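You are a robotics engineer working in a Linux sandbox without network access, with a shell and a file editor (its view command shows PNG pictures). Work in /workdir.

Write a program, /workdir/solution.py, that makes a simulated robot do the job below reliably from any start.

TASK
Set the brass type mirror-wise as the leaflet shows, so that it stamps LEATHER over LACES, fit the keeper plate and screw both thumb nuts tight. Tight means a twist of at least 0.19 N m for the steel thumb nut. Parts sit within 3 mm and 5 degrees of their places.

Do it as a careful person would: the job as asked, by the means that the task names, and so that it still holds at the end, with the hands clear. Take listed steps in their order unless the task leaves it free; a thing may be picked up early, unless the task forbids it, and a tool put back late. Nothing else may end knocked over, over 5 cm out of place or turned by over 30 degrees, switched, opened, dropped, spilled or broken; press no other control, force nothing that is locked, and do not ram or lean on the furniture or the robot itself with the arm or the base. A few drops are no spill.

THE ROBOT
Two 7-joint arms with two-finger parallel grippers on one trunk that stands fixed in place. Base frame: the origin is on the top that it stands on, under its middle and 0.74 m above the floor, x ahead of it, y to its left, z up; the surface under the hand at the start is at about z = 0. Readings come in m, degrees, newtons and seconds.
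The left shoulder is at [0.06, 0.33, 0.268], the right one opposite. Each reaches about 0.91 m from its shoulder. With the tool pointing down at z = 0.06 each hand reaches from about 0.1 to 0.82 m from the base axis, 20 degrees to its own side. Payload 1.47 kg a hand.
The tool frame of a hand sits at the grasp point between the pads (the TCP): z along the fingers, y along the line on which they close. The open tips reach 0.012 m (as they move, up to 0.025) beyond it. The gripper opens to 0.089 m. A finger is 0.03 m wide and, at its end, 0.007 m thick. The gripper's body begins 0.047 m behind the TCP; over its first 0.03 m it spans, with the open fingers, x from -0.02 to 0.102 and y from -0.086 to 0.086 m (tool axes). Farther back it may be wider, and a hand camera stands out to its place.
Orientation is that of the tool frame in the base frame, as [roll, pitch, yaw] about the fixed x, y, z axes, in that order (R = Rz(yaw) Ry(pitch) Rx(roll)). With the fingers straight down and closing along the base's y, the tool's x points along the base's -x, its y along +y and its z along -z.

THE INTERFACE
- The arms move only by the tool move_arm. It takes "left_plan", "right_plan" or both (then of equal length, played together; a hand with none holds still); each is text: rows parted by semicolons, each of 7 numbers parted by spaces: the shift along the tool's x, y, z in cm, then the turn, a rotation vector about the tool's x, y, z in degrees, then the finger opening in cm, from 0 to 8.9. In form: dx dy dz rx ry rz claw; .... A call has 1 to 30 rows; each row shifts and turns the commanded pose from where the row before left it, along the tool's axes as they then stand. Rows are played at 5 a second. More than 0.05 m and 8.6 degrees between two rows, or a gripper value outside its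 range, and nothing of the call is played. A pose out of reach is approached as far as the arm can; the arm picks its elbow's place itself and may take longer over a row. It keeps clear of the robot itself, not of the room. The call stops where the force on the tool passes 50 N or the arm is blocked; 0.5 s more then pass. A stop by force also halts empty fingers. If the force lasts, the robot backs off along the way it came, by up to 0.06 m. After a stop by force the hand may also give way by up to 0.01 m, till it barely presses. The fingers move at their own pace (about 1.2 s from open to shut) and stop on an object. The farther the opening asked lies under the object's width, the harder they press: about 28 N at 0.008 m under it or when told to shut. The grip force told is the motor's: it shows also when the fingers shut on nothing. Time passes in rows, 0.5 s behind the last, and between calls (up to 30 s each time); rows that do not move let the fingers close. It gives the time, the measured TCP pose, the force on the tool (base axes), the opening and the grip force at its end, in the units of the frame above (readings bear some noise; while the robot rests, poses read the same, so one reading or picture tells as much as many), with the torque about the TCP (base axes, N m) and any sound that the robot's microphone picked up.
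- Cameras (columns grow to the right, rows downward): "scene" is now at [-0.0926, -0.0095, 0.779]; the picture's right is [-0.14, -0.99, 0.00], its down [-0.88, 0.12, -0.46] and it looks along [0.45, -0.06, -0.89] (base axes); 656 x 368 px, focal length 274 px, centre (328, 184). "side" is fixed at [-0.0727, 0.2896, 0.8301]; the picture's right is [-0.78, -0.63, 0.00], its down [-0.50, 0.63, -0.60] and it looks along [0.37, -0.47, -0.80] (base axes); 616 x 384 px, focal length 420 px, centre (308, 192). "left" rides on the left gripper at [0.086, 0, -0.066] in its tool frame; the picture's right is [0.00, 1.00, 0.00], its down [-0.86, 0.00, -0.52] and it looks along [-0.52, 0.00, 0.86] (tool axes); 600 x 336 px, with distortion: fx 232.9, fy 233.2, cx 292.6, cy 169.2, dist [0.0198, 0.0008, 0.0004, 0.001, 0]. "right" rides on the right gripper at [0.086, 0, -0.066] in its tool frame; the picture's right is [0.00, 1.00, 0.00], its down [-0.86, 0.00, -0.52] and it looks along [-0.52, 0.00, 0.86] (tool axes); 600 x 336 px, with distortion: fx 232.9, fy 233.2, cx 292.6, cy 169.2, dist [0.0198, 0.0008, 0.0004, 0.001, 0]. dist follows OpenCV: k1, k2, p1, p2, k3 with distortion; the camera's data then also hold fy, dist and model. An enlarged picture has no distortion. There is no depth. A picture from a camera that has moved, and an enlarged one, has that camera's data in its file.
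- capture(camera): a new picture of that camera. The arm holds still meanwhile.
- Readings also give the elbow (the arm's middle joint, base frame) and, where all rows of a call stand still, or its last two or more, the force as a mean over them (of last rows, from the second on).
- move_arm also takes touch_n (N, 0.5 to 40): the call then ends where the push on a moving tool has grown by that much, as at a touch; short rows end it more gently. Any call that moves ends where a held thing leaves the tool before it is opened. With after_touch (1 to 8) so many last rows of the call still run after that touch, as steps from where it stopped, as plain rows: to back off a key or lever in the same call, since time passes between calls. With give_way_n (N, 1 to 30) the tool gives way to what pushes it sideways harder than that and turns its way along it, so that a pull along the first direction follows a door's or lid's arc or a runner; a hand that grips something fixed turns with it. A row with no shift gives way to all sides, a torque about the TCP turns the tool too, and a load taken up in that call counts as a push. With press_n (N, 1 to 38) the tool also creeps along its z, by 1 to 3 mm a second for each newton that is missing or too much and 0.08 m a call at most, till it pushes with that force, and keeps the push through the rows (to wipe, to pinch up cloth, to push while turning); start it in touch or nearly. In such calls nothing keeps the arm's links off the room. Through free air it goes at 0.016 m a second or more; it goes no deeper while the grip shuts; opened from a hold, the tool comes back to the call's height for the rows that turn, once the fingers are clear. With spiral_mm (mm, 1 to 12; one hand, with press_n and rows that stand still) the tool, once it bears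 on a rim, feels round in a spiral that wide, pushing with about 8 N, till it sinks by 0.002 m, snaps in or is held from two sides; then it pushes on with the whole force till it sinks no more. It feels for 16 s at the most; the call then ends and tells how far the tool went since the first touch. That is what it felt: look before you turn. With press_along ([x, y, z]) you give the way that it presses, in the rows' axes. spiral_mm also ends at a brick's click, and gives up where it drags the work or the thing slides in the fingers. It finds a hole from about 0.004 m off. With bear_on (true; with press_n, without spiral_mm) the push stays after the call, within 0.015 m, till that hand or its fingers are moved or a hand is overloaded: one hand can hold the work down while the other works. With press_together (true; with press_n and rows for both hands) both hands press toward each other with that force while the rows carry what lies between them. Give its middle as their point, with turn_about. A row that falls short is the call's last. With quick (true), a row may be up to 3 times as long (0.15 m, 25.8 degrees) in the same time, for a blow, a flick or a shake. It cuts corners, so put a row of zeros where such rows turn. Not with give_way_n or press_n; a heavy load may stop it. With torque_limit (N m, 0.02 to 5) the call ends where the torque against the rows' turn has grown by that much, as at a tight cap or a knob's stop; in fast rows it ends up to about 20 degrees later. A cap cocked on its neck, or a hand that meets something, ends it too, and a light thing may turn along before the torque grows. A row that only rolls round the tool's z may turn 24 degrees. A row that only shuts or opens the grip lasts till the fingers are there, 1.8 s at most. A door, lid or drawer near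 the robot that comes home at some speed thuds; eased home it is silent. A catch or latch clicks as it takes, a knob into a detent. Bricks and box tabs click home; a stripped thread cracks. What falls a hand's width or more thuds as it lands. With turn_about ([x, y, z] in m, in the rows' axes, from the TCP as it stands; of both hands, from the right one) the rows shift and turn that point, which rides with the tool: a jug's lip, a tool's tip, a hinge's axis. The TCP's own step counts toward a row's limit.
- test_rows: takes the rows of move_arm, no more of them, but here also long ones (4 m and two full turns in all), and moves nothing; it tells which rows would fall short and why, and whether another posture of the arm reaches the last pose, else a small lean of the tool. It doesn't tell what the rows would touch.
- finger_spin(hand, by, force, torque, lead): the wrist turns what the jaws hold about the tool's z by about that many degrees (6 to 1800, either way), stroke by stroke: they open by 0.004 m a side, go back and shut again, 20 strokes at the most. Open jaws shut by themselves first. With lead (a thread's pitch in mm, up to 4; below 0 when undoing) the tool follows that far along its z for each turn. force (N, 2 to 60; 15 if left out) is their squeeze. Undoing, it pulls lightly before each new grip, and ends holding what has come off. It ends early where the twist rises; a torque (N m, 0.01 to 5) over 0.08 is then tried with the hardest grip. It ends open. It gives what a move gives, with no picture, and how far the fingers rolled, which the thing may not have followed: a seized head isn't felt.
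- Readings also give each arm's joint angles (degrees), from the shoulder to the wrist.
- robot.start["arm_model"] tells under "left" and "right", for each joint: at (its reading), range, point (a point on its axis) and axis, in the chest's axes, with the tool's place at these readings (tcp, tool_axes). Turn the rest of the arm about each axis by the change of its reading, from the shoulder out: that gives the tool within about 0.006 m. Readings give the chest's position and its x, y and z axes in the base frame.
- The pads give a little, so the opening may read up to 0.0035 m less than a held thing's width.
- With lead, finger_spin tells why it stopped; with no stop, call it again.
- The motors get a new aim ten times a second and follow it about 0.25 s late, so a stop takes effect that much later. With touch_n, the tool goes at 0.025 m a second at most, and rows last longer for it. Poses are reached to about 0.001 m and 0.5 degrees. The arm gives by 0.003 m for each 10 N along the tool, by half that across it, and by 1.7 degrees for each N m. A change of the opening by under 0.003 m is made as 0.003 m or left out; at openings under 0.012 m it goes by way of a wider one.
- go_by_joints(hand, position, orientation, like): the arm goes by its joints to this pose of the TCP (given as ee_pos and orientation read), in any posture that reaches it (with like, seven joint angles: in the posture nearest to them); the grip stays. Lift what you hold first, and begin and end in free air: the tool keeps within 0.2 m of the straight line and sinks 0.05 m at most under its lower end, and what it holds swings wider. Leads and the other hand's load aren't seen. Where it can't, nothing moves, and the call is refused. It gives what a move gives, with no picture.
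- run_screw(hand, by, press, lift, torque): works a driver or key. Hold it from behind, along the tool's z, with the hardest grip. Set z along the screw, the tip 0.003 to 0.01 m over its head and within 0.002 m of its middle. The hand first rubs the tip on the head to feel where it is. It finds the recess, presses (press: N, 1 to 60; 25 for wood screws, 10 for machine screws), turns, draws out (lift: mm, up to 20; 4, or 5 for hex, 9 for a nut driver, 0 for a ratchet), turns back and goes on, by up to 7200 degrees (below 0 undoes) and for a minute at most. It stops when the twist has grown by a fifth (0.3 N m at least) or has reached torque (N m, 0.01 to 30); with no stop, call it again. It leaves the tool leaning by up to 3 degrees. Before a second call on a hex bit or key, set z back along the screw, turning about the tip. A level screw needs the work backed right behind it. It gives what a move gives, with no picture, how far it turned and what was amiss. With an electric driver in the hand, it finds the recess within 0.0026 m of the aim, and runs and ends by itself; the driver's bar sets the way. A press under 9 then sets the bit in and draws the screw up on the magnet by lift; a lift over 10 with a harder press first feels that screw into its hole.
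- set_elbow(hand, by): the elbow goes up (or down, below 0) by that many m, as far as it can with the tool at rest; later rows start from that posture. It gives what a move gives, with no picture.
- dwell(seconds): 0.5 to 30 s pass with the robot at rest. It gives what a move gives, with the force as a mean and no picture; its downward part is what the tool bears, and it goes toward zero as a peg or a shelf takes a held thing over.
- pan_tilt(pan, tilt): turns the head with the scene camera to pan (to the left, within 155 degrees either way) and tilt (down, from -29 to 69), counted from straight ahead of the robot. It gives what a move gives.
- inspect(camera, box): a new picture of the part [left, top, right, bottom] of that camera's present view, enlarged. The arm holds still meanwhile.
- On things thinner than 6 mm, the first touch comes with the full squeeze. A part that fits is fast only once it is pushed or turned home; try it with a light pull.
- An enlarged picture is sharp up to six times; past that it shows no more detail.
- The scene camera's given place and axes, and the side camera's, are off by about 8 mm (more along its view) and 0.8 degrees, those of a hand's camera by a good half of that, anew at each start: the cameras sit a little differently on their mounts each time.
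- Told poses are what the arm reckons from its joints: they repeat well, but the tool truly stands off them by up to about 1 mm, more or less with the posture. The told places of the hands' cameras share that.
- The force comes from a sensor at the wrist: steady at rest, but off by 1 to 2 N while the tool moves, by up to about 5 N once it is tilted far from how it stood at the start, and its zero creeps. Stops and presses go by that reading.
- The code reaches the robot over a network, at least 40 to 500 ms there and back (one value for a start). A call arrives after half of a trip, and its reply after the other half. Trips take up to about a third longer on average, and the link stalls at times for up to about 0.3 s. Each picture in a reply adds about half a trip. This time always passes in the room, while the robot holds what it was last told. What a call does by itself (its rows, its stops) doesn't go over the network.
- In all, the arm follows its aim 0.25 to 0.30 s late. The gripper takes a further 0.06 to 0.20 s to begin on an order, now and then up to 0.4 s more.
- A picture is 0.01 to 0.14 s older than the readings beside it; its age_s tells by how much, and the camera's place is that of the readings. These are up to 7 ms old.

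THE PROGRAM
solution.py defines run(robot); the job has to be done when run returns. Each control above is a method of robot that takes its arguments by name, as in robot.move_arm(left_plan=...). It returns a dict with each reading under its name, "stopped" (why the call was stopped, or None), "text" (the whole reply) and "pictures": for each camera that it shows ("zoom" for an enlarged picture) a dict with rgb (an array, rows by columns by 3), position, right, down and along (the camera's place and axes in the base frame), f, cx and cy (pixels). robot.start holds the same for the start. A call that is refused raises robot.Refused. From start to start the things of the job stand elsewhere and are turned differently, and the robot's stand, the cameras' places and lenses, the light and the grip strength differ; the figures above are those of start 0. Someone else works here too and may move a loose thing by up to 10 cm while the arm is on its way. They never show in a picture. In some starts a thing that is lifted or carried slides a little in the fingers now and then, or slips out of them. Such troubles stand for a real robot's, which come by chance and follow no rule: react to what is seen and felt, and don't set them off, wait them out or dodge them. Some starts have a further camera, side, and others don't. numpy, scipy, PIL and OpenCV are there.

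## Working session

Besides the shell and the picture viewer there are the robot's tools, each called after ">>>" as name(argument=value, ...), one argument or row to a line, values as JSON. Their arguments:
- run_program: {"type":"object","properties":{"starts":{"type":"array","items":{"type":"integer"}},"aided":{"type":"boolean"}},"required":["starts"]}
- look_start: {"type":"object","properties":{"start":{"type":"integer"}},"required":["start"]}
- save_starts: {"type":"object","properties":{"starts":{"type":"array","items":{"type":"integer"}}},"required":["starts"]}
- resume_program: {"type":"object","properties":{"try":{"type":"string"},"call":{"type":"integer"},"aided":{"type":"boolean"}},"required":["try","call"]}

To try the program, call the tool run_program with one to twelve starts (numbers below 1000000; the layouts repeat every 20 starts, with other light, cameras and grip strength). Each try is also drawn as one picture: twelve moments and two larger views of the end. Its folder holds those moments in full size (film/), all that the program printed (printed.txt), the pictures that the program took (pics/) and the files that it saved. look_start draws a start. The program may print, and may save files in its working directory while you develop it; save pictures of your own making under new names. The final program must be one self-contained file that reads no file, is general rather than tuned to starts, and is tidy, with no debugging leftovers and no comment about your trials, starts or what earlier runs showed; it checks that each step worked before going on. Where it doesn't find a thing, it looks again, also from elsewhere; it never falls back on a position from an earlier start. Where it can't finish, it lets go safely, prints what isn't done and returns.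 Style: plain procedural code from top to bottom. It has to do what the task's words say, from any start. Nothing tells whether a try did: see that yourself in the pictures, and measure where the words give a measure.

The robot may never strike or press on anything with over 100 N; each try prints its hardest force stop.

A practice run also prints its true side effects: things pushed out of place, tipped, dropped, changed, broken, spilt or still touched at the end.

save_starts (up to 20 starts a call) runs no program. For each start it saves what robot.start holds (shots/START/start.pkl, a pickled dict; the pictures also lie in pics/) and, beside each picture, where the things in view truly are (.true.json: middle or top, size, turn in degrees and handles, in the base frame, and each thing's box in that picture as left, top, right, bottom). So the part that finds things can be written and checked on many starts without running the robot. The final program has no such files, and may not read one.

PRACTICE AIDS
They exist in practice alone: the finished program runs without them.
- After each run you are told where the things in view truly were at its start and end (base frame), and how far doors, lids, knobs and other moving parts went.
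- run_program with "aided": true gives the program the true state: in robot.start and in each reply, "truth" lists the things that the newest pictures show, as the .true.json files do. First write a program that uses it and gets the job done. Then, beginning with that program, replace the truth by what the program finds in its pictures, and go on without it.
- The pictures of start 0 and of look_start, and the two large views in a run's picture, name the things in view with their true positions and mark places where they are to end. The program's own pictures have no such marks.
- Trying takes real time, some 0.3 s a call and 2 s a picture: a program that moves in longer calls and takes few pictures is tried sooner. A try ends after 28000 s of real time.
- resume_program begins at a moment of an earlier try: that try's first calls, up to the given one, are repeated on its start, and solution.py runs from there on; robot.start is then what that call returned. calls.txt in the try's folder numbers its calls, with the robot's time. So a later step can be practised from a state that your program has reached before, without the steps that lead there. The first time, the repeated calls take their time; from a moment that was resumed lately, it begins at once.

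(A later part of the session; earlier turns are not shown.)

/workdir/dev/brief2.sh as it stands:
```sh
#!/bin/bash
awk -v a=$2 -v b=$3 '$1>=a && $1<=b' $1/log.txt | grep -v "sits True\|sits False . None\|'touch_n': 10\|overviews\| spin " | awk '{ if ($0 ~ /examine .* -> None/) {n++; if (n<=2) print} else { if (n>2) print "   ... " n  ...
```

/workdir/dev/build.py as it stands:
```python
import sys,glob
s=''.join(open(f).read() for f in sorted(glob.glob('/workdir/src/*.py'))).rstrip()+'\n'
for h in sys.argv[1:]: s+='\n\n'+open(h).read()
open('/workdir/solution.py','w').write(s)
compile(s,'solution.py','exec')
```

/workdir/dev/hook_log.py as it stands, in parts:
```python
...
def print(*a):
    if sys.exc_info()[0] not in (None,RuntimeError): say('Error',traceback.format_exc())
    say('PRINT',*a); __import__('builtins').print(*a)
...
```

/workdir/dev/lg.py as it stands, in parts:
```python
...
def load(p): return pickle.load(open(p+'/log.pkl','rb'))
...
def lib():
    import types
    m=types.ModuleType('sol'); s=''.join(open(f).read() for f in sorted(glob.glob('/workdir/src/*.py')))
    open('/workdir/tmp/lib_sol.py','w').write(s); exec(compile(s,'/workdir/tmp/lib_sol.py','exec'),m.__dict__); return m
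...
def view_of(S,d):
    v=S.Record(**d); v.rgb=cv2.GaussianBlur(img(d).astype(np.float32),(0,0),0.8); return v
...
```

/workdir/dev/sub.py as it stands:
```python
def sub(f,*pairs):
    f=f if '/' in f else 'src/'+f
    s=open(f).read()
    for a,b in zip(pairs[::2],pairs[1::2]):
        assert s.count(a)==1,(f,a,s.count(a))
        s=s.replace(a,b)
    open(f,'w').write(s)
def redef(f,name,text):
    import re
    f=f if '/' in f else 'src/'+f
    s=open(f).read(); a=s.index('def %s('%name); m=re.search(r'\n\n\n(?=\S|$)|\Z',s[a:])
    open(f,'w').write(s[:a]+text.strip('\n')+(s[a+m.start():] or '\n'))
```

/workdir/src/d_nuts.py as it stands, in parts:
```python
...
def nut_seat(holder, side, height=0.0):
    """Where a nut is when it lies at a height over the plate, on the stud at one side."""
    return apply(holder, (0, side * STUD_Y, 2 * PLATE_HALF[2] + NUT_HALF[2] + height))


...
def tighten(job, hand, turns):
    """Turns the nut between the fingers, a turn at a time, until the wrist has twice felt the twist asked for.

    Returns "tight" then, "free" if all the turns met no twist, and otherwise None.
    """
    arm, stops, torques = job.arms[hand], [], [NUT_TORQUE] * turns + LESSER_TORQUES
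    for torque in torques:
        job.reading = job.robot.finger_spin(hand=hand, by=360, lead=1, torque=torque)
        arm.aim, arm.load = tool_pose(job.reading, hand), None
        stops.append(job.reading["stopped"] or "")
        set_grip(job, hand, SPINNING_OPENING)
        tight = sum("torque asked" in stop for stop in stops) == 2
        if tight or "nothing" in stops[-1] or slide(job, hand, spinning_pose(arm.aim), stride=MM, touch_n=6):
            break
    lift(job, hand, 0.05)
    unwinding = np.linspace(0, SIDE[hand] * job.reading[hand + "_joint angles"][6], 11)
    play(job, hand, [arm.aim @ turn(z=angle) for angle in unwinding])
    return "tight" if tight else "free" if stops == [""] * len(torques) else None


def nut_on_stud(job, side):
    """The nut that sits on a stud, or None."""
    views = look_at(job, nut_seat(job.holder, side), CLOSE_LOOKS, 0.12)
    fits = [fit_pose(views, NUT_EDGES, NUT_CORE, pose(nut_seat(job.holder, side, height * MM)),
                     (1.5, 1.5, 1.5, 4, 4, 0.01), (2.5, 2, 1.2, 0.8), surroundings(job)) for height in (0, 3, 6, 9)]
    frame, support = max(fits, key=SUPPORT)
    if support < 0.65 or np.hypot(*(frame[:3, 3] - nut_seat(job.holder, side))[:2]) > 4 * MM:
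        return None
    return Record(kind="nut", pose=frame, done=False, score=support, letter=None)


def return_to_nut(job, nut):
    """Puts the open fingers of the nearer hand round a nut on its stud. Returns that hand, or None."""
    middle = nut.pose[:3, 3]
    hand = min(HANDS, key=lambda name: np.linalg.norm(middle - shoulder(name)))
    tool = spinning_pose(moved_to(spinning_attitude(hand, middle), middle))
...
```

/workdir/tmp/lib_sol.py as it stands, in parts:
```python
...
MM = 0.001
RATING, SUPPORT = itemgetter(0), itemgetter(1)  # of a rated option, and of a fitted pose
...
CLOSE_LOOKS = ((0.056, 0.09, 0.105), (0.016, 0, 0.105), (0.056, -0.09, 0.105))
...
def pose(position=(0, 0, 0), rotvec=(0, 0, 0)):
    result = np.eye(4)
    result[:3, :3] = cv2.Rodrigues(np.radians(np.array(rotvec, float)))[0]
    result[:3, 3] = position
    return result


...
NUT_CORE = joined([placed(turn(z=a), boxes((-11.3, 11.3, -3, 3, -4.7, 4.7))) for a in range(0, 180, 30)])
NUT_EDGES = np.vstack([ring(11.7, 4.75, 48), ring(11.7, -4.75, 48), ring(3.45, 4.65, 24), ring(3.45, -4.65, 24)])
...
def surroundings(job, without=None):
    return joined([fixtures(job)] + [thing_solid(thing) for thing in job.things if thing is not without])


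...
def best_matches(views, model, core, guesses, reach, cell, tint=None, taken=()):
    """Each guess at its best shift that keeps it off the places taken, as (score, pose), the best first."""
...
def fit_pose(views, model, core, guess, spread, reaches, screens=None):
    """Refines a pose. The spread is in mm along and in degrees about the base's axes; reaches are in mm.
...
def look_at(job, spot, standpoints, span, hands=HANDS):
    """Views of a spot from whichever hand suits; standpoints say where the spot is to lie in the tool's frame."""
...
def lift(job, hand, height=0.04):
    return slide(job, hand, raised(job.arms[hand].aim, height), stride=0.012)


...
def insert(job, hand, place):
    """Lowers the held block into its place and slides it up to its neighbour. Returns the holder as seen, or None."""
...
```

View /workdir/tmp/o.png

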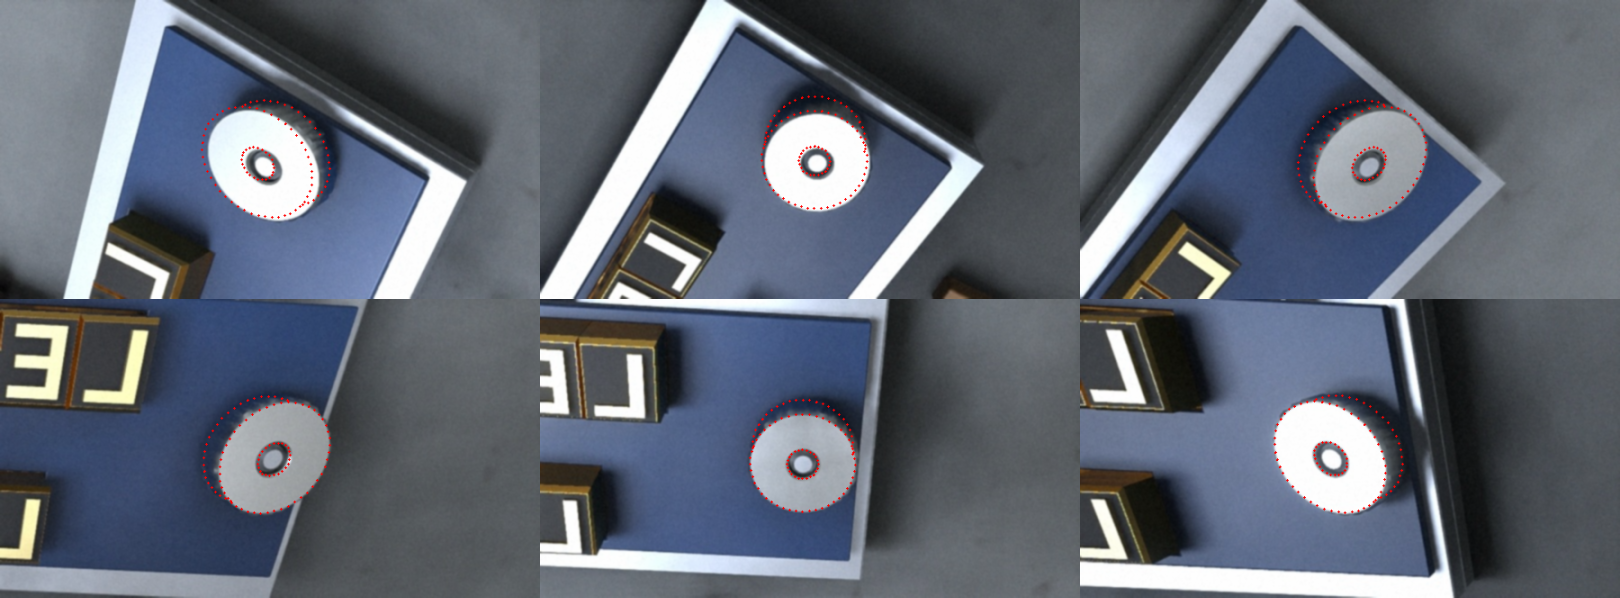

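```bash
cd /workdir; cp -r src tmp/src_ctx9a; python3 - <<'E'
import sys
sys.path.insert(0,'dev')
from sub import sub, redef
redef('src/d_nuts.py','nut_on_stud','''def nut_on_stud(job, side):
    """The nut that sits on a stud, or None."""
    views = look_at(job, nut_seat(job.holder, side), CLOSE_LOOKS, 0.12)
    if not views:
        return None
    holder = job.arms[views[0].hand].holder
    guesses = [pose(nut_seat(holder, side, height * MM)) for height in (0, 3, 6, 9)]
    guesses += [guess for _, guess in best_matches(views, NUT_EDGES, NUT_CORE, guesses, (4 * MM, 4 * MM), MM)]
    fits = [fit_pose(views, NUT_EDGES, NUT_CORE, guess, (1.5, 1.5, 1.5, 4, 4, 0.01), (2.5, 2, 1.2, 0.8),
                     surroundings(job)) for guess in guesses]
    frame, support = max(fits, key=SUPPORT)
    if support < 0.65 or np.hypot(*(frame[:3, 3] - nut_seat(holder, side))[:2]) > 4 * MM:
        return None
    return Record(kind="nut", pose=frame, done=False, score=support, letter=None)
''')
sub('src/d_nuts.py','''    lift(job, hand, 0.05)
    unwinding''','''    job.holder_in_doubt = True  # the twist may turn it a little
    lift(job, hand, 0.05)
    unwinding''')
E
cat > tmp/t_stud.py <<'E'
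import sys,glob; sys.path.insert(0,'dev')
from lg import *
S=lib()
import __main__; __main__.Record=S.Record
np.set_printoptions(precision=1,suppress=True)
for r in sorted(glob.glob('runs/039*')+glob.glob('runs/04[01]*')+glob.glob('runs/033*')):
    try: L,J=load(r)
    except Exception as e: continue
    out=[]
    for tag,c,vs,extra in L:
        if tag!='look' or len(vs)!=3: continue
        spot,j=extra
        for side in (-1,1):
            if np.linalg.norm(S.nut_seat(j.holder,side)-spot)<1e-6:
                views=[view_of(S,v) for v in vs]
                S.look_at=lambda *a: views
                n=S.nut_on_stud(j,side)
                out.append('c%d %s'%(c,'None' if n is None else '%s %.2f'%((n.pose[:3,3]-S.nut_seat(j.arms[views[0].hand].holder,side))*1000,n.score)))
    print(r[5:],' | '.join(out))
E
python3 tmp/t_stud.py
```

```text
033_start280 c1255 None | c1302 None | c1363 None | c1437 None | c1651 [-0.6 -0.3  0. ] 0.83 | c1680 [-0.9 -0.1 -0.2] 0.87 | c1739 [ 0.2 -0.3 -0. ] 0.84
033_start282 c1597 None | c1654 None | c1756 [-0.7 -0.  -0.2] 0.86 | c1825 [ 0.3 -0.7 -0.2] 0.84
033_start283 c1539 [-0.4  0.2  0. ] 0.86 | c1571 None | c1646 [-0.9 -0.  -0.4] 0.87
033_start287 c2501 None | c2555 None | c2605 None | c2693 None | c2781 [-0.1 -0.6  0.3] 0.89 | c2930 None | c3043 [-1.7  0.  -0.2] 0.87
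033_start289 c1809 None | c1857 None | c1944 None | c2135 [ 0.  -0.8  0.2] 0.86 | c2190 [-0.1 -1.1  0.1] 0.85
033_start294 c1885 [-1.7 -0.5 -0.3] 0.88 | c1949 None | c2017 [-0.2 -0.3  0.2] 0.87
033_start295 c1767 None | c1855 [-1.5 -0.4 -0.2] 0.79 | c1913 [ 0.2 -0.3  0.3] 0.90
033_start296 c2004 None | c2083 [-0.6 -0.1 -0.5] 0.88 | c2148 [-1.  -0.7 -0.2] 0.88
039_start302 c897 None | c984 [-0.8  0.3 -0. ] 0.89 | c1055 [-0.2 -0.1  0.1] 0.85
039_start304 c964 [-1.4  0.3  0.1] 0.89 | c1033 [ 0.5 -0.  -0.1] 0.87
039_start306 c1337 [-0.5  0.  -0.2] 0.85 | c1408 [ 0.7 -0.2  0.2] 0.90
039_start308 c1006 [-1.2  0.2 -0. ] 0.86 | c1064 [0.1 0.2 0.2] 0.87
040_start306 c1207 [-2.9  0.1  0.1] 0.86 | c1273 [0.2 0.3 0.2] 0.90
040_start312 c1092 [-0.3 -1.  -0.6] 0.91 | c1162 [-0.3  0.1 -0. ] 0.89
040_start313 c1153 [-2.2  0.2 -0.2] 0.74 | c1219 [ 0.2 -0.1 -0.5] 0.73
040_start314 c1281 [-0.4  0.1 -0.4] 0.87 | c1373 [-0.6 -0.1 -0.1] 0.91
040_start315 c1049 [-1.2  0.3  0.3] 0.78 | c1104 [0.5 0.2 0.4] 0.80
040_start316 c966 [ 0.1 -0.6 -0. ] 0.77 | c1024 [-0.3 -1.  -0.2] 0.73
040_start317 
040_start318 
040_start319 c1155 [-0.2 -0.9  0.4] 0.88 | c1210 [-0.1 -1.   0.3] 0.85
041_start317 c1190 None | c1379 [-1.1 -0.4  0.3] 0.89 | c1468 [-0.9 -0.2  0.1] 0.86
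041_start318 c1284 [-0.8  0.4 -0.6] 0.85 | c1347 [-0.3  0.4 -0.1] 0.84
041_start331 c1192 [-0.5 -0.1  0.4] 0.91 | c1260 [-0.3 -0.2  0. ] 0.82
041_start337 c1245 [-1.9  0.5 -0.1] 0.87 | c1724 [-0.6 -0.1 -0.2] 0.88 | c1757 [-1.  -0.  -0.3] 0.84 | c1826 [-1.2 -0.4  0. ] 0.86
```

```bash
cd /workdir; dev/brief2.sh runs/041_start318 1040 1300; awk '$1>=1195 && $1<=1260' runs/041_start318/joints.txt | cut -c1-230
```

```text
1081.1 c716 = examine [127.2 -143.5] -> None
1081.1 c716 = pick False w25.1
1135.8 c751 = examine [58.6 -155.6] -> None
1135.8 c751 = examine [69. -180.8] -> None
1208.3 c798 = examine [67.8 -150.9] -> block None [58.5 -155.7 10.5] tilt101 yaw-42.3 s1.38
1208.3 c798 work_on letter 2 of LACES
1208.3 c798 rearrange block None [58.5 -155.7 10.5] tilt101 yaw-42.3 s1.38
1208.3 c798 pick block None [58.5 -155.7 10.5] tilt101 yaw-42.3 s1.38 | left w16 open25 tilt15 cost34.7 held [-17. 0. 18.1]
1230.2 c809 = pick True w16.0
1230.2 c809 put_down left
1233.3 c812 move left {} err [-22.7 -1.2 0.1] F [-0.6 0.2 -0.6] w16.0 out of reach
1233.3 c812 = cross out of reach
1234.7 c814 move left {} err [-108.2 11.5 -1.1] F [-0.5 0.3 -0.5] w16.0 out of reach
1234.7 c814 = cross out of reach
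1240.6 c819 in hand True shift [-6.1 -0.2 3.8] rot [0.1 0.1 -0. ] sup 0.63 
1247.0 c821 move left {'touch_n': 4} err [0.6 -0.5 -0.5] F [-0.5 0.6 -0.2] w16.0 
1261.5 c833 = examine [360.8 -146.7] -> block None [357.2 -152. 24.5] tilt101 yaw-45.0 s1.22
1261.5 c833 work_on letter 2 of LACES
1261.5 c833 rearrange block None [357.2 -152. 24.5] tilt101 yaw-45.0 s1.22
1261.5 c833 pick block None [357.2 -152. 24.5] tilt101 yaw-45.0 s1.22 | left w16 open25 tilt25 cost5.0 held [-4. 0. 26.1]
1283.7 c845 = pick True w16.0
1283.7 c845 put_down left
1294.8 c853 in hand True shift [-0. -0.4 0. ] rot [-0. 1.2 -0. ] sup 0.93 
1195 c788 HOP l j [  70   -4  -10  143   51   54 -126] like [  60   -4    0  143    0   55 -127] None
1197 c789 l j [  69    8   -8  143   62   48 -140] el [100 246 551] tcp [141 -56  62] yaw 30 tilt 40 st 0.60 roll -140 
1199 c791 l j [  68   -4   -8  144   52   54 -126] el [ 78 306 564] tcp [141 -56 139] yaw 30 tilt 40 st 0.52 roll -127 
1201 c792 HOP l j [  20    5   45  135   50   50 -121] like [  64    4    0  134    0   53 -123] None
1203 c793 l j [  22   14   44  136   49   41 -125] el [146 255 543] tcp [ 137 -110   87] yaw 30 tilt 40 st 0.59 roll -131 
1205 c795 l j [  20    5   45  135   50   51 -121] el [105 274 557] tcp [ 137 -110  140] yaw 30 tilt 40 st 0.53 roll -123 
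1206 c796 HOP l j [  20   14   42  126   41   52 -118] like [  60   11    0  125    0   57 -124] None
1208 c797 l j [  23   26   40  127   39   40 -122] el [197 235 514] tcp [ 186 -135   62] yaw 30 tilt 40 st 0.57 roll -133 
1214 c799 l j [  19   14   43  126   41   51 -118] el [150 261 543] tcp [ 186 -134  140] yaw 30 tilt 40 st 0.49 roll -124 
1216 c800 HOP l j [ 44   7  32 131  36  39 -94] like [ 75   6   0 130   0  41 -97] None
1218 c801 HOP l j [ 72   7  16 131  16  32 -56] like [ 88   7   0 131   0  33 -59] None
1220 c802 l j [ 72  14  17 132  15  24 -58] el [ 82 211 540] tcp [  51 -165   72] yaw 48 tilt 15 st 0.85 roll -64 
1221 c804 l j [ 72  15  17 132  16  23 -59] el [ 85 206 537] tcp [  51 -165   65] yaw 48 tilt 15 st 0.86 roll -66 
1223 c805 l j [ 72  15  17 133  15  22 -57] el [ 83 206 538] tcp [  50 -165   64] yaw 48 tilt 15 st 0.86 roll -64 
1225 c806 l j [ 72  20  17 133  15  18 -58] el [ 91 184 526] tcp [  50 -164   32] yaw 48 tilt 15 st 0.91 roll -70 
1227 c807 l j [ 72  20  17 133  15  18 -58] el [ 91 184 526] tcp [  50 -165   32] yaw 48 tilt 15 st 0.91 roll -70 
1229 c808 l j [ 72  18  17 133  15  19 -58] el [ 89 192 530] tcp [  50 -164   43] yaw 48 tilt 15 st 0.89 roll -68 
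1230 c809 l j [ 71  14  18 133  15  24 -57] el [ 83 212 540] tcp [  50 -164   72] yaw 48 tilt 15 st 0.85 roll -64 
1232 c810 l j [ 70   7  18 131  15  32 -56] el [ 73 244 553] tcp [  51 -164  125] yaw 48 tilt 15 st 0.76 roll -59 
1233 c812 l j [ 64   8  17 130  20  34 -68] el [ 85 244 552] tcp [ 109 -162  125] yaw 47 tilt 16 st 0.74 roll -70 left hand out of reach, approached as far as the arm can: row 2 (row 2: the arm would meet the other arm; short by 0
1235 c814 l j [ 64   8  17 130  20  34 -68] el [ 84 244 552] tcp [ 109 -162  125] yaw 47 tilt 16 st 0.74 roll -70 left hand out of reach, approached as far as the arm can: row 1 (row 1: the arm would meet the other arm; short by 0
1236 c815 HOP l j [ 50  11  21 125  20  38 -78] like [ 70  10   0 125   0  39 -82] None
1238 c816 HOP l j [ 44  16  18 118  19  43 -87] like [ 61  16   0 117   0  45 -92] None
1239 c817 HOP l j [ 38  24  16 106  18  50 -93] like [ 52  23   0 106   0  52 -99] None
1241 c818 l j [ 38  29  16 108  18  43 -96] el [196 205 501] tcp [ 354 -154   78] yaw 45 tilt 20 st 0.62 roll -103 
1242 c820 l j [ 38  29  17 108  18  43 -95] el [195 204 501] tcp [ 351 -157   79] yaw 45 tilt 20 st 0.62 roll -102 
1247 c821 l j [ 38  32  17 108  18  39 -96] el [206 195 490] tcp [ 351 -157   49] yaw 45 tilt 20 st 0.66 roll -104 
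1248 c822 l j [ 38  32  17 108  18  39 -96] el [206 195 490] tcp [ 351 -157   49] yaw 45 tilt 20 st 0.65 roll -104 
1250 c823 l j [ 38  27  17 108  17  44 -95] el [193 208 505] tcp [ 351 -157   89] yaw 45 tilt 20 st 0.61 roll -101 
1251 c824 l j [ 37  24  18 106  17  49 -93] el [181 218 516] tcp [ 351 -157  127] yaw 45 tilt 20 st 0.56 roll -99 
1253 c825 HOP l j [ 54   6   3 128   0  45 -63] like [ 57   7   0 128   0  45 -63] None
1255 c826 l j [ 54   6   3 128   0  45 -63] el [108 260 553] tcp [310 -53 119] yaw 60 tilt 0 st 0.62 roll -63 
1257 c828 HOP l j [ 53  23   3 105  -1  52 -63] like [ 56  23   0 105   0  52 -64] None
1258 c829 l j [ 54  23   3 105  -2  52 -62] el [154 197 517] tcp [ 369 -133  119] yaw 60 tilt 0 st 0.55 roll -63 
1260 c831 HOP l j [ 48  36   2  85  -2  60 -70] like [ 49  36   0  85   0  59 -71] None
```

```bash
cd /workdir; cat src/a_handle.py | sed -n '1,55p;87,200p'; cat src/9_grips.py
```

```text
# ---------------------------------------------------------------- picking up and putting down

def lift(job, hand, height=0.04):
    return slide(job, hand, raised(job.arms[hand].aim, height), stride=0.012)


def release(job, hand, spare=8 * MM):
    """Opens the fingers a little and draws them straight up."""
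    arm = job.arms[hand]
    set_grip(job, hand, arm.grip.width + spare)
    arm.load = None
    lift(job, hand)


def holding(job, hand):
    return -5 * MM < job.reading[hand + "_grip_width"] - job.arms[hand].grip.width < 2 * MM


def pick(job, thing, grip):
    """Takes hold of a thing and lifts it. Where that fails, the hand is left empty and the thing is looked for."""
    hand, arm = grip.hand, job.arms[grip.hand]
    hover = raised(grip.tool, 0.04)
    if travel(job, hand, hover, grip.opening):
        return False
    view = hand_view(job, hand, thing.pose[:3, 3], 0.3 if thing.kind == "plate" else 0.09)
    frame, support = fit_pose([view], model_of(thing.kind, thing.letter), CORES[thing.kind], thing.pose,
                              (2, 2, 0.1, 0.2, 0.2, 0.01 if thing.kind == "nut" else 2), (3, 2, 1.2, 0.8),
                              surroundings(job, thing))
    if support > 0.55 and apart(frame, thing.pose)[0] < 3 * MM:
        tool = frame @ inverse(thing.pose) @ grip.tool
        if not (settle(job, hand, raised(tool, 0.032)) or slide(job, hand, tool, stride=4 * MM, touch_n=6)):
            arm.grip = grip
            set_grip(job, hand, grip.width - 8 * MM)
            grip.held = pose(apply(inverse(tool_pose(job.reading, hand)), tool[:3, 3]) * [1, 0, 1]) @ grip.held
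            if holding(job, hand) and not (slide(job, hand, raised(arm.aim, 0.01), stride=3 * MM, touch_n=10)
                                           and holding(job, hand)):
                forget(job, thing)
                arm.load = thing
                lift(job, hand, 0.03)
                return still_held(job, hand)
            set_grip(job, hand, grip.opening)
        arm.setbacks.append(tool)
        lift(job, hand)
    look_again(job, thing)
    return False


def still_held(job, hand):
    """Tells whether the load is still between the fingers; if not, it counts as lost."""
    arm = job.arms[hand]
    if arm.load is not None and not holding(job, hand):
        arm.load, job.lost_at = None, apply(tool_pose(job.reading, hand), arm.grip.held[:3, 3])
    return arm.load is not None




def laying_pose(job, hand, spot, yaw):
    """The tool's pose that sets the load down on a spot, as nearly upright as the grip allows."""
    grip, kind = job.arms[hand].grip, job.arms[hand].load.kind
    costs = laying_costs(kind, grip.held[None], grip.width)[0]
    attitude = tool_down((0, 0, 0), yaw, TILTS[costs.argmin()] if np.isfinite(costs.min()) else 0)
    load = placed(attitude @ grip.held, SOLIDS[kind])
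    lowest = corners(joined([load, placed(attitude, finger_solid(grip.width))]))[..., 2].min()
    return moved_to(attitude, spot - [*(attitude @ grip.held)[:2, 3], lowest])


def put_down(job, hand):
    """Sets the load, if it is still there, down on a free part of the board and looks how it lies."""
    arm = job.arms[hand]
    thing, avoid, tried = arm.load, obstacles(job, hand), []
    for spot in free_spots(job, hand, thing) if thing else ():
        if any(np.linalg.norm(spot - place) < 0.04 for place in tried) or len(tried) > 5:
            continue
        solid = joined([hand_solid(arm.grip.width + 8 * MM), placed(arm.grip.held, SOLIDS[thing.kind])])
        options = []
        for yaw in range(0, 360, 15):
            tool = laying_pose(job, hand, spot, yaw)
            strain = max(strain_at(hand, raised(tool, height)) for height in (0, 0.08))
            if strain < 1 and clearance([raised(tool, 4 * MM)], solid, avoid)[0] > 3.5 * MM:
                options.append((hand_cost(job, hand, tool, strain), yaw))
        if not options:
            continue
        tried.append(spot)
        yaw = min(options)[1]
        stopped = travel(job, hand, raised(laying_pose(job, hand, spot, yaw), 0.03))
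        if still_held(job, hand) and not stopped:
            look_in_hand(job, hand)
            tool = laying_pose(job, hand, spot, yaw)
            slide(job, hand, raised(tool, 0.025))
            way = between(arm.aim, raised(tool, 4 * MM), stride=3 * MM)
            play(job, hand, way + between(way[-1], raised(tool, -4 * MM), stride=0.8 * MM), touch_n=4)
            if arm.aim[2, 3] < tool[2, 3] + 9 * MM:
                expected = arm.aim @ arm.grip.held
                release(job, hand)
                examine(job, spot, expected=expected)
                break
            lift(job, hand)
        if not still_held(job, hand):
            break
    if arm.load is not None:
        raise RuntimeError(f"there is no room to put the {thing.kind} down")


def ways_out(job, thing):
    """Level shifts of a thing; first those that bring it farthest from all that stands beside it."""
    frames, halves = joined([surroundings(job, thing), placed(job.leaflet, LEAFLET_SOLID)])
    beside = corners((frames, halves))[..., 2].max(axis=1) > corners(thing_solid(thing))[..., 2].min() + 2 * MM

    def room(shift):
        path = [pose(shift * part) @ thing.pose for part in (0.1, 0.3, 0.6, 1)]
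        gaps = clearance(path, SOLIDS[thing.kind], (frames[beside], halves[beside]), 0.03)
        return gaps.sum() + 5 * min(gaps.min(), 0)
    return sorted((turn(z=angle)[:3, 0] * 0.03 for angle in range(0, 360, 15)), key=room, reverse=True)


def drag_options(job, thing, shift):
    """Ways to set the shut fingers on top of a thing and shift them, as (cost, hand, tool, shift)."""
    points = corners(thing_solid(thing)).reshape(-1, 3)
    top = points[points[:, 2] > points[:, 2].max() - 3 * MM].mean(axis=0)
    top = thing.pose[:3, 3] if thing.kind == "plate" else top
    for hand in HANDS:
        avoid = obstacles(job, hand, thing)
        for yaw, tilt, x in product(range(0, 360, 15), (0, 20, -20), (0, -9, 9)):
            tool = tool_down(top, yaw, tilt) @ pose((x * MM, 0, -fingertip(0)))
            strain = max(strain_at(hand, raised(tool, height)) for height in (0, 0.08))
            gap = clearance([tool, pose(shift) @ tool], hand_solid(0), avoid, 5 * MM).min() if strain < 1 else 0
            if gap > MM:
                yield hand_cost(job, hand, tool, strain) + abs(tilt) / 5 + abs(x) / 9 - gap / MM, hand, tool, shift


def drag(job, thing):
    """Draws a thing that no hand can grip out into the open, under the tips of the shut fingers."""
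    choices = (min(drag_options(job, thing, shift), key=RATING, default=None) for shift in ways_out(job, thing))
    choice = next(filter(None, choices), None)
    if choice is None:
        raise RuntimeError(f"no hand can get at a {thing.kind}")
    _, hand, tool, shift = choice
    arm = job.arms[hand]
    if not travel(job, hand, raised(tool, 0.03), 0):
        if slide(job, hand, raised(tool, -5 * MM), stride=1.5 * MM, touch_n=3):
            slide(job, hand, pose(shift) @ arm.aim, stride=1.5 * MM, press_n=4)
            thing.pose = pose(shift / 2) @ thing.pose
        lift(job, hand)
    arm.setbacks.append(tool)
    look_again(job, thing)


def rearrange(job, thing):
    """Moves a thing to a free spot, righting it as far as it can. If it is hemmed in, makes room round it."""
    movers = [known for known in job.things
              if not known.done and known.kind != "plate" and apart(known.pose, thing.pose)[0] < 0.07]
    for firmness, mover in product((1, 0.55), sorted(movers, key=lambda known: apart(known.pose, thing.pose)[0])):
        grip = plan_grip(job, mover, suits_laying(mover.kind), firmness)
        if grip is not None:
            if pick(job, mover, grip):
                put_down(job, grip.hand)
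            return
    drag(job, thing)


# ---------------------------------------------------------------- choosing a grip

def patch(*spans):
    """Points that fill a box given as (x0, x1, y0, y1, z0, z1) in mm."""
    axes = [np.linspace(low, high, int((high - low) / 1.5) + 1) for low, high in np.reshape(spans, (3, 2))]
    return np.stack(np.meshgrid(*axes), axis=-1).reshape(-1, 3) * MM


def hold(axis, width, face, least, cost=0.0, shun=None, at=(0, 0, 0)):
    """A way to hold a thing at a point: the pads close along an axis, cover a least share of a face and shun a part."""
    return Record(axis=np.array(axis, float), width=width * MM, least=least, cost=cost, shun=shun,
                  at=np.array(at) * MM, face=np.array(at) * MM + face)


HOLDS = {"block": [hold((0, 1, 0), 18, patch(-8, 8, 0, 0, -4.4, 9), 0.3, shun=patch(-8, 8, 0, 0, -12.2, -4.4)),
                   hold((1, 0, 0), 16, patch(0, 0, -9, 9, -11.4, 9), 0.22),
                   hold((0, 1, 0), 23, patch(-8, 8, 0, 0, -11.4, -4.4), 0.7, 2),
                   hold((0, 0, 1), 24.4, patch(-5, 5, -6, 6, 0, 0), 0.6, 4)],
         "nut": [hold(turn(z=yaw)[:3, 1], 25, patch(0, 0, 0, 0, -4.2, 4.2), 0.6) for yaw in range(0, 180, 15)]
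         + [hold((0, 0, 1), 10, patch(-8, 8, -8, 8, 0, 0), 0.4)],
         "plate": [hold((1, 0, 0), 60, patch(0, 0, -12, 12, -1.6, 1.6), 0.6, abs(y) / 20, at=(0, y, 0))
                   for y in (0, -35, 35, -80, 80)]  # by its edges, or else through its windows
         + [hold((1, 0, 0), width, patch(0, 0, -12, 12, -1.6, 1.6), 0.4, 4, at=(x, 0, 0))
            for x, width in ((0, 14.4), (-11.4, 37.2), (11.4, 37.2))]}
PAD_SHIFTS = np.array([pose((x * MM, 0, z * MM)) for z in (-5, -3, -1, 0.7, 2, 3, 4.5, 7)
                       for x in (0, -4, 4, -8, 8, -11, 11, -12.5, 12.5, -14, 14, -17, 17)])
TILTS = np.arange(-30, 66, 5)


def under_pads(helds, points, width, margin):
    """For each way of holding, the share of the points that lie between the pads, grown by a margin."""
    local = points @ helds[:, :3, :3].transpose(0, 2, 1) + helds[:, None, :3, 3]
    return ((np.abs(local[..., 0]) < 15 * MM + margin) & (local[..., 2] < fingertip(width) + margin)).mean(axis=1)


def square_frames(thing, way):
    """Tool frames that close along a hold's axis or nearly so, each with the thing's pose once the pads square it."""
    for axis in (sign * thing.pose[:3, :3] @ way.axis for sign in (1, -1)):
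        rise = 90 - slant(axis)
        level_tool = tool_down(apply(thing.pose, way.at), heading(axis) - 90)
        for roll in (rise * (abs(rise) > 4),) if thing.kind == "plate" else (0, -10, 10, -20, 20, -30, 30):
            if abs(roll - rise) < (5.5 if thing.kind == "nut" else 11.5):
                square = level_tool @ turn(x=-roll)
                askew = (abs(roll) + abs(roll - rise)) / 5
                yield square, square @ turn(x=rise) @ inverse(level_tool) @ thing.pose, askew


def grip_options(job, thing, suits, firmness):
    for way in HOLDS[thing.kind]:
        for square, squared, askew in square_frames(thing, way):
            for tilt in TILTS:
                middle = square @ turn(y=tilt) @ pose((0, 0, -fingertip(way.width)))
                tools = middle @ PAD_SHIFTS
                helds = inverse(tools) @ squared
                share = under_pads(helds, way.face, way.width, -0.5 * MM)
                good = share >= way.least * firmness
                good &= clearance(tools, finger_solid(way.width), TABLE_SOLID) > 1.2 * MM
                if way.shun is not None:
                    good &= under_pads(helds, way.shun, way.width, 2 * MM) == 0
                costs = way.cost + askew + abs(tilt) / 60 + 4 * (1 - share) ** 2 + 20 * np.abs(PAD_SHIFTS[:, 0, 3])
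                for hand in HANDS if good.any() else ():
                    strain = max(strain_at(hand, raised(middle, height)) for height in (0, 0.08))
                    if strain < 1:
                        later = suits(hand, helds[good], way.width) + hand_cost(job, hand, middle, strain)
                        yield Record(hand=hand, way=way, costs=costs[good] + later, tools=tools[good],
                                     helds=helds[good])


def plan_grip(job, thing, suits, firmness=1.0):
    """The best grip on a thing, or None. A firmness under 1 lets the pads cover that much less of it.

    suits(hand, helds, width) gives what each way of holding costs later on.
    """
    avoid = {hand: obstacles(job, hand, thing) for hand in HANDS}
    best, least = None, np.inf
    for group in sorted(grip_options(job, thing, suits, firmness), key=lambda option: option.costs.min()):
        width = group.way.width
        for spare, extra in ((9 * MM, 0), (5.5 * MM, 1.5)):
            worth = np.flatnonzero(group.costs + extra < least)
            if len(worth):
                solid = joined([hand_solid(width + spare), finger_solid(width)])
                gaps = np.minimum(*(clearance(raised(group.tools[worth], height), solid, avoid[group.hand], 4 * MM)
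                                    for height in (0, 0.012)))
                costs = np.where(gaps > MM, group.costs[worth] + extra + (4 - gaps / MM) ** 2 / 8, np.inf)
                if costs.min() < least:
                    k, least = worth[costs.argmin()], costs.min()
                    best = Record(hand=group.hand, tool=group.tools[k], held=group.helds[k], width=width,
                                  opening=width + spare, cost=least)
    return best


def laying_costs(kind, helds, width):
    """For each way of holding and each tilt of the tool, how good it is to set the thing down so."""
    attitudes = np.array([tool_down((0, 0, 0), 0, tilt) for tilt in TILTS])
    rows = (attitudes @ helds[:, None])[..., 2, :]
    lowest = (rows[..., :3] @ corners(SOLIDS[kind]).reshape(-1, 3).T).min(axis=-1) + rows[..., 3]
    room = (attitudes[:, 2, :3] @ corners(hand_solid(width + 8 * MM)).reshape(-1, 3).T).min(axis=-1) - lowest
    lean = np.degrees(np.arccos(np.clip(rows[..., 2], -1, 1)))
    if kind == "block":
        costs = np.select([lean < 23, np.abs(lean - 93) < 18, lean > 168],
                          [(lean / 13) ** 2, 30 + ((lean - 93) / 10) ** 2, 60], np.inf)
    else:
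        costs = np.select([lean < 40, np.abs(lean - 90) < 13, lean > 160],
                          [(lean / 15) ** 2, 30 + ((lean - 90) / 5) ** 2, 60], np.inf)
    awkward = np.maximum(0, 4 - room / MM) ** 2 / 4 + (TILTS / 50) ** 2
    return np.where(room > 1.5 * MM, costs + awkward, np.inf)


def suits_laying(kind):
    return lambda _, helds, width: laying_costs(kind, helds, width).min(axis=1)


def suits_slot(job, place, margin):
    """Rates grips by whether the hand can set a block in its place, past the blocks that are set already."""
    done = [thing_solid(thing) for thing in job.things if thing.done]
    avoid = joined([placed(job.holder @ pose((0, -margin, 0)), HOLDER_SOLID), *done])

    def costs(hand, helds, width):
        centred = helds.copy()
        centred[:, 1, 3] = 0
        tools = job.holder @ place.local @ pose((margin, 0, 0)) @ inverse(centred)
        lean = slant(-tools[0, :3, 2])
        if abs(width - 18 * MM) > 1.5 * MM or lean > 21 or strain_at(hand, tools[0]) > 1:
            return np.inf
        gaps = clearance(tools, joined([finger_solid(width - 3 * MM), finger_solid(width + 2 * MM)]), avoid)
        return np.where(gaps > margin / 3, lean / 4, np.inf)
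    return costs


def suits_studs(job):
    """Rates grips on the plate: square, by the middle of its edges, and within reach at the holder."""
    def costs(hand, helds, width):
        tool, aside = job.holder @ inverse(helds[0]), np.abs(helds[:, 0, 3])
        if width < 1.9 * PLATE_HALF[0] or slant(-tool[:3, 2]) > 3 or strain_at(hand, tool) > 1:
            return np.inf
        return np.where(aside < 0.015, 100 * aside + 300 * np.abs(fingertip(width) - helds[:, 2, 3] - 4.5 * MM), np.inf)
    return costs


def plate_rest(job, frame):
    """The plate's pose on its rails, turned the same way round as a given pose."""
    return job.bench @ PLATE_REST @ turn(z=180 * round(heading((inverse(job.bench) @ frame)[:3, 0]) / 180))


def suits_rails(job, plate):
    """Rates grips on the plate by whether the hand can lay it down on its rails."""
    def costs(hand, helds, width):
        tools = raised(plate_rest(job, plate.pose), 3 * MM) @ inverse(helds)
        if strain_at(hand, tools[0]) > 1:
            return np.inf
        gaps = clearance(tools, hand_solid(width + 8 * MM), obstacles(job, hand, plate))
        return np.where(gaps > 0, slant(-tools[0, :3, 2]) / 15, np.inf)
    return costs


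def suits_spinning(stud):
    """Rates grips on a nut: the tool must turn about the nut's own axis."""
    def costs(hand, helds, width):
        depth = fingertip(width) - helds[:, 2, 3]
        square = (helds[:, 2, 2] < -0.998) & (np.abs(helds[:, 0, 3]) < MM) & (depth < 3.5 * MM)
        return np.where(square, np.linalg.norm(stud - shoulder(hand)), np.inf)
    return costs


def free_spots(job, hand, load):
    """Places on the board, other than where it was, to set a load down and handle it; the best first."""
    spots = apply(job.bench, [(x * MM, side * y * MM, BOARD_TOP - HOLDER_TOP) for x in range(-100, 111, 15)
                               for y in range(150, 271, 15) for side in (-1, 1)])
    taken = [thing.pose[:2, 3] for thing in job.things + [load]]
    taken += list(placed(job.bench, RESTS_SOLID)[0][:, :2, 3])
    room = np.linalg.norm(spots[:, None, :2] - np.array(taken), axis=2).min(axis=1)
    near_base = np.min([np.linalg.norm((spots - shoulder(h))[:, :2], axis=1) for h in HANDS], axis=0)
    way = np.linalg.norm(spots[:, :2] - job.arms[hand].aim[:2, 3], axis=1)
    costs = 100 * np.maximum(0, 0.06 - room) + 20 * np.maximum(0, 0.3 - near_base) + 2 * way
    return spots[np.argsort(costs)]
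```

```bash
cd /workdir; awk 'length>120' src/*.py; python3 dev/build.py dev/hook_log.py
```

```text
(no output)
```

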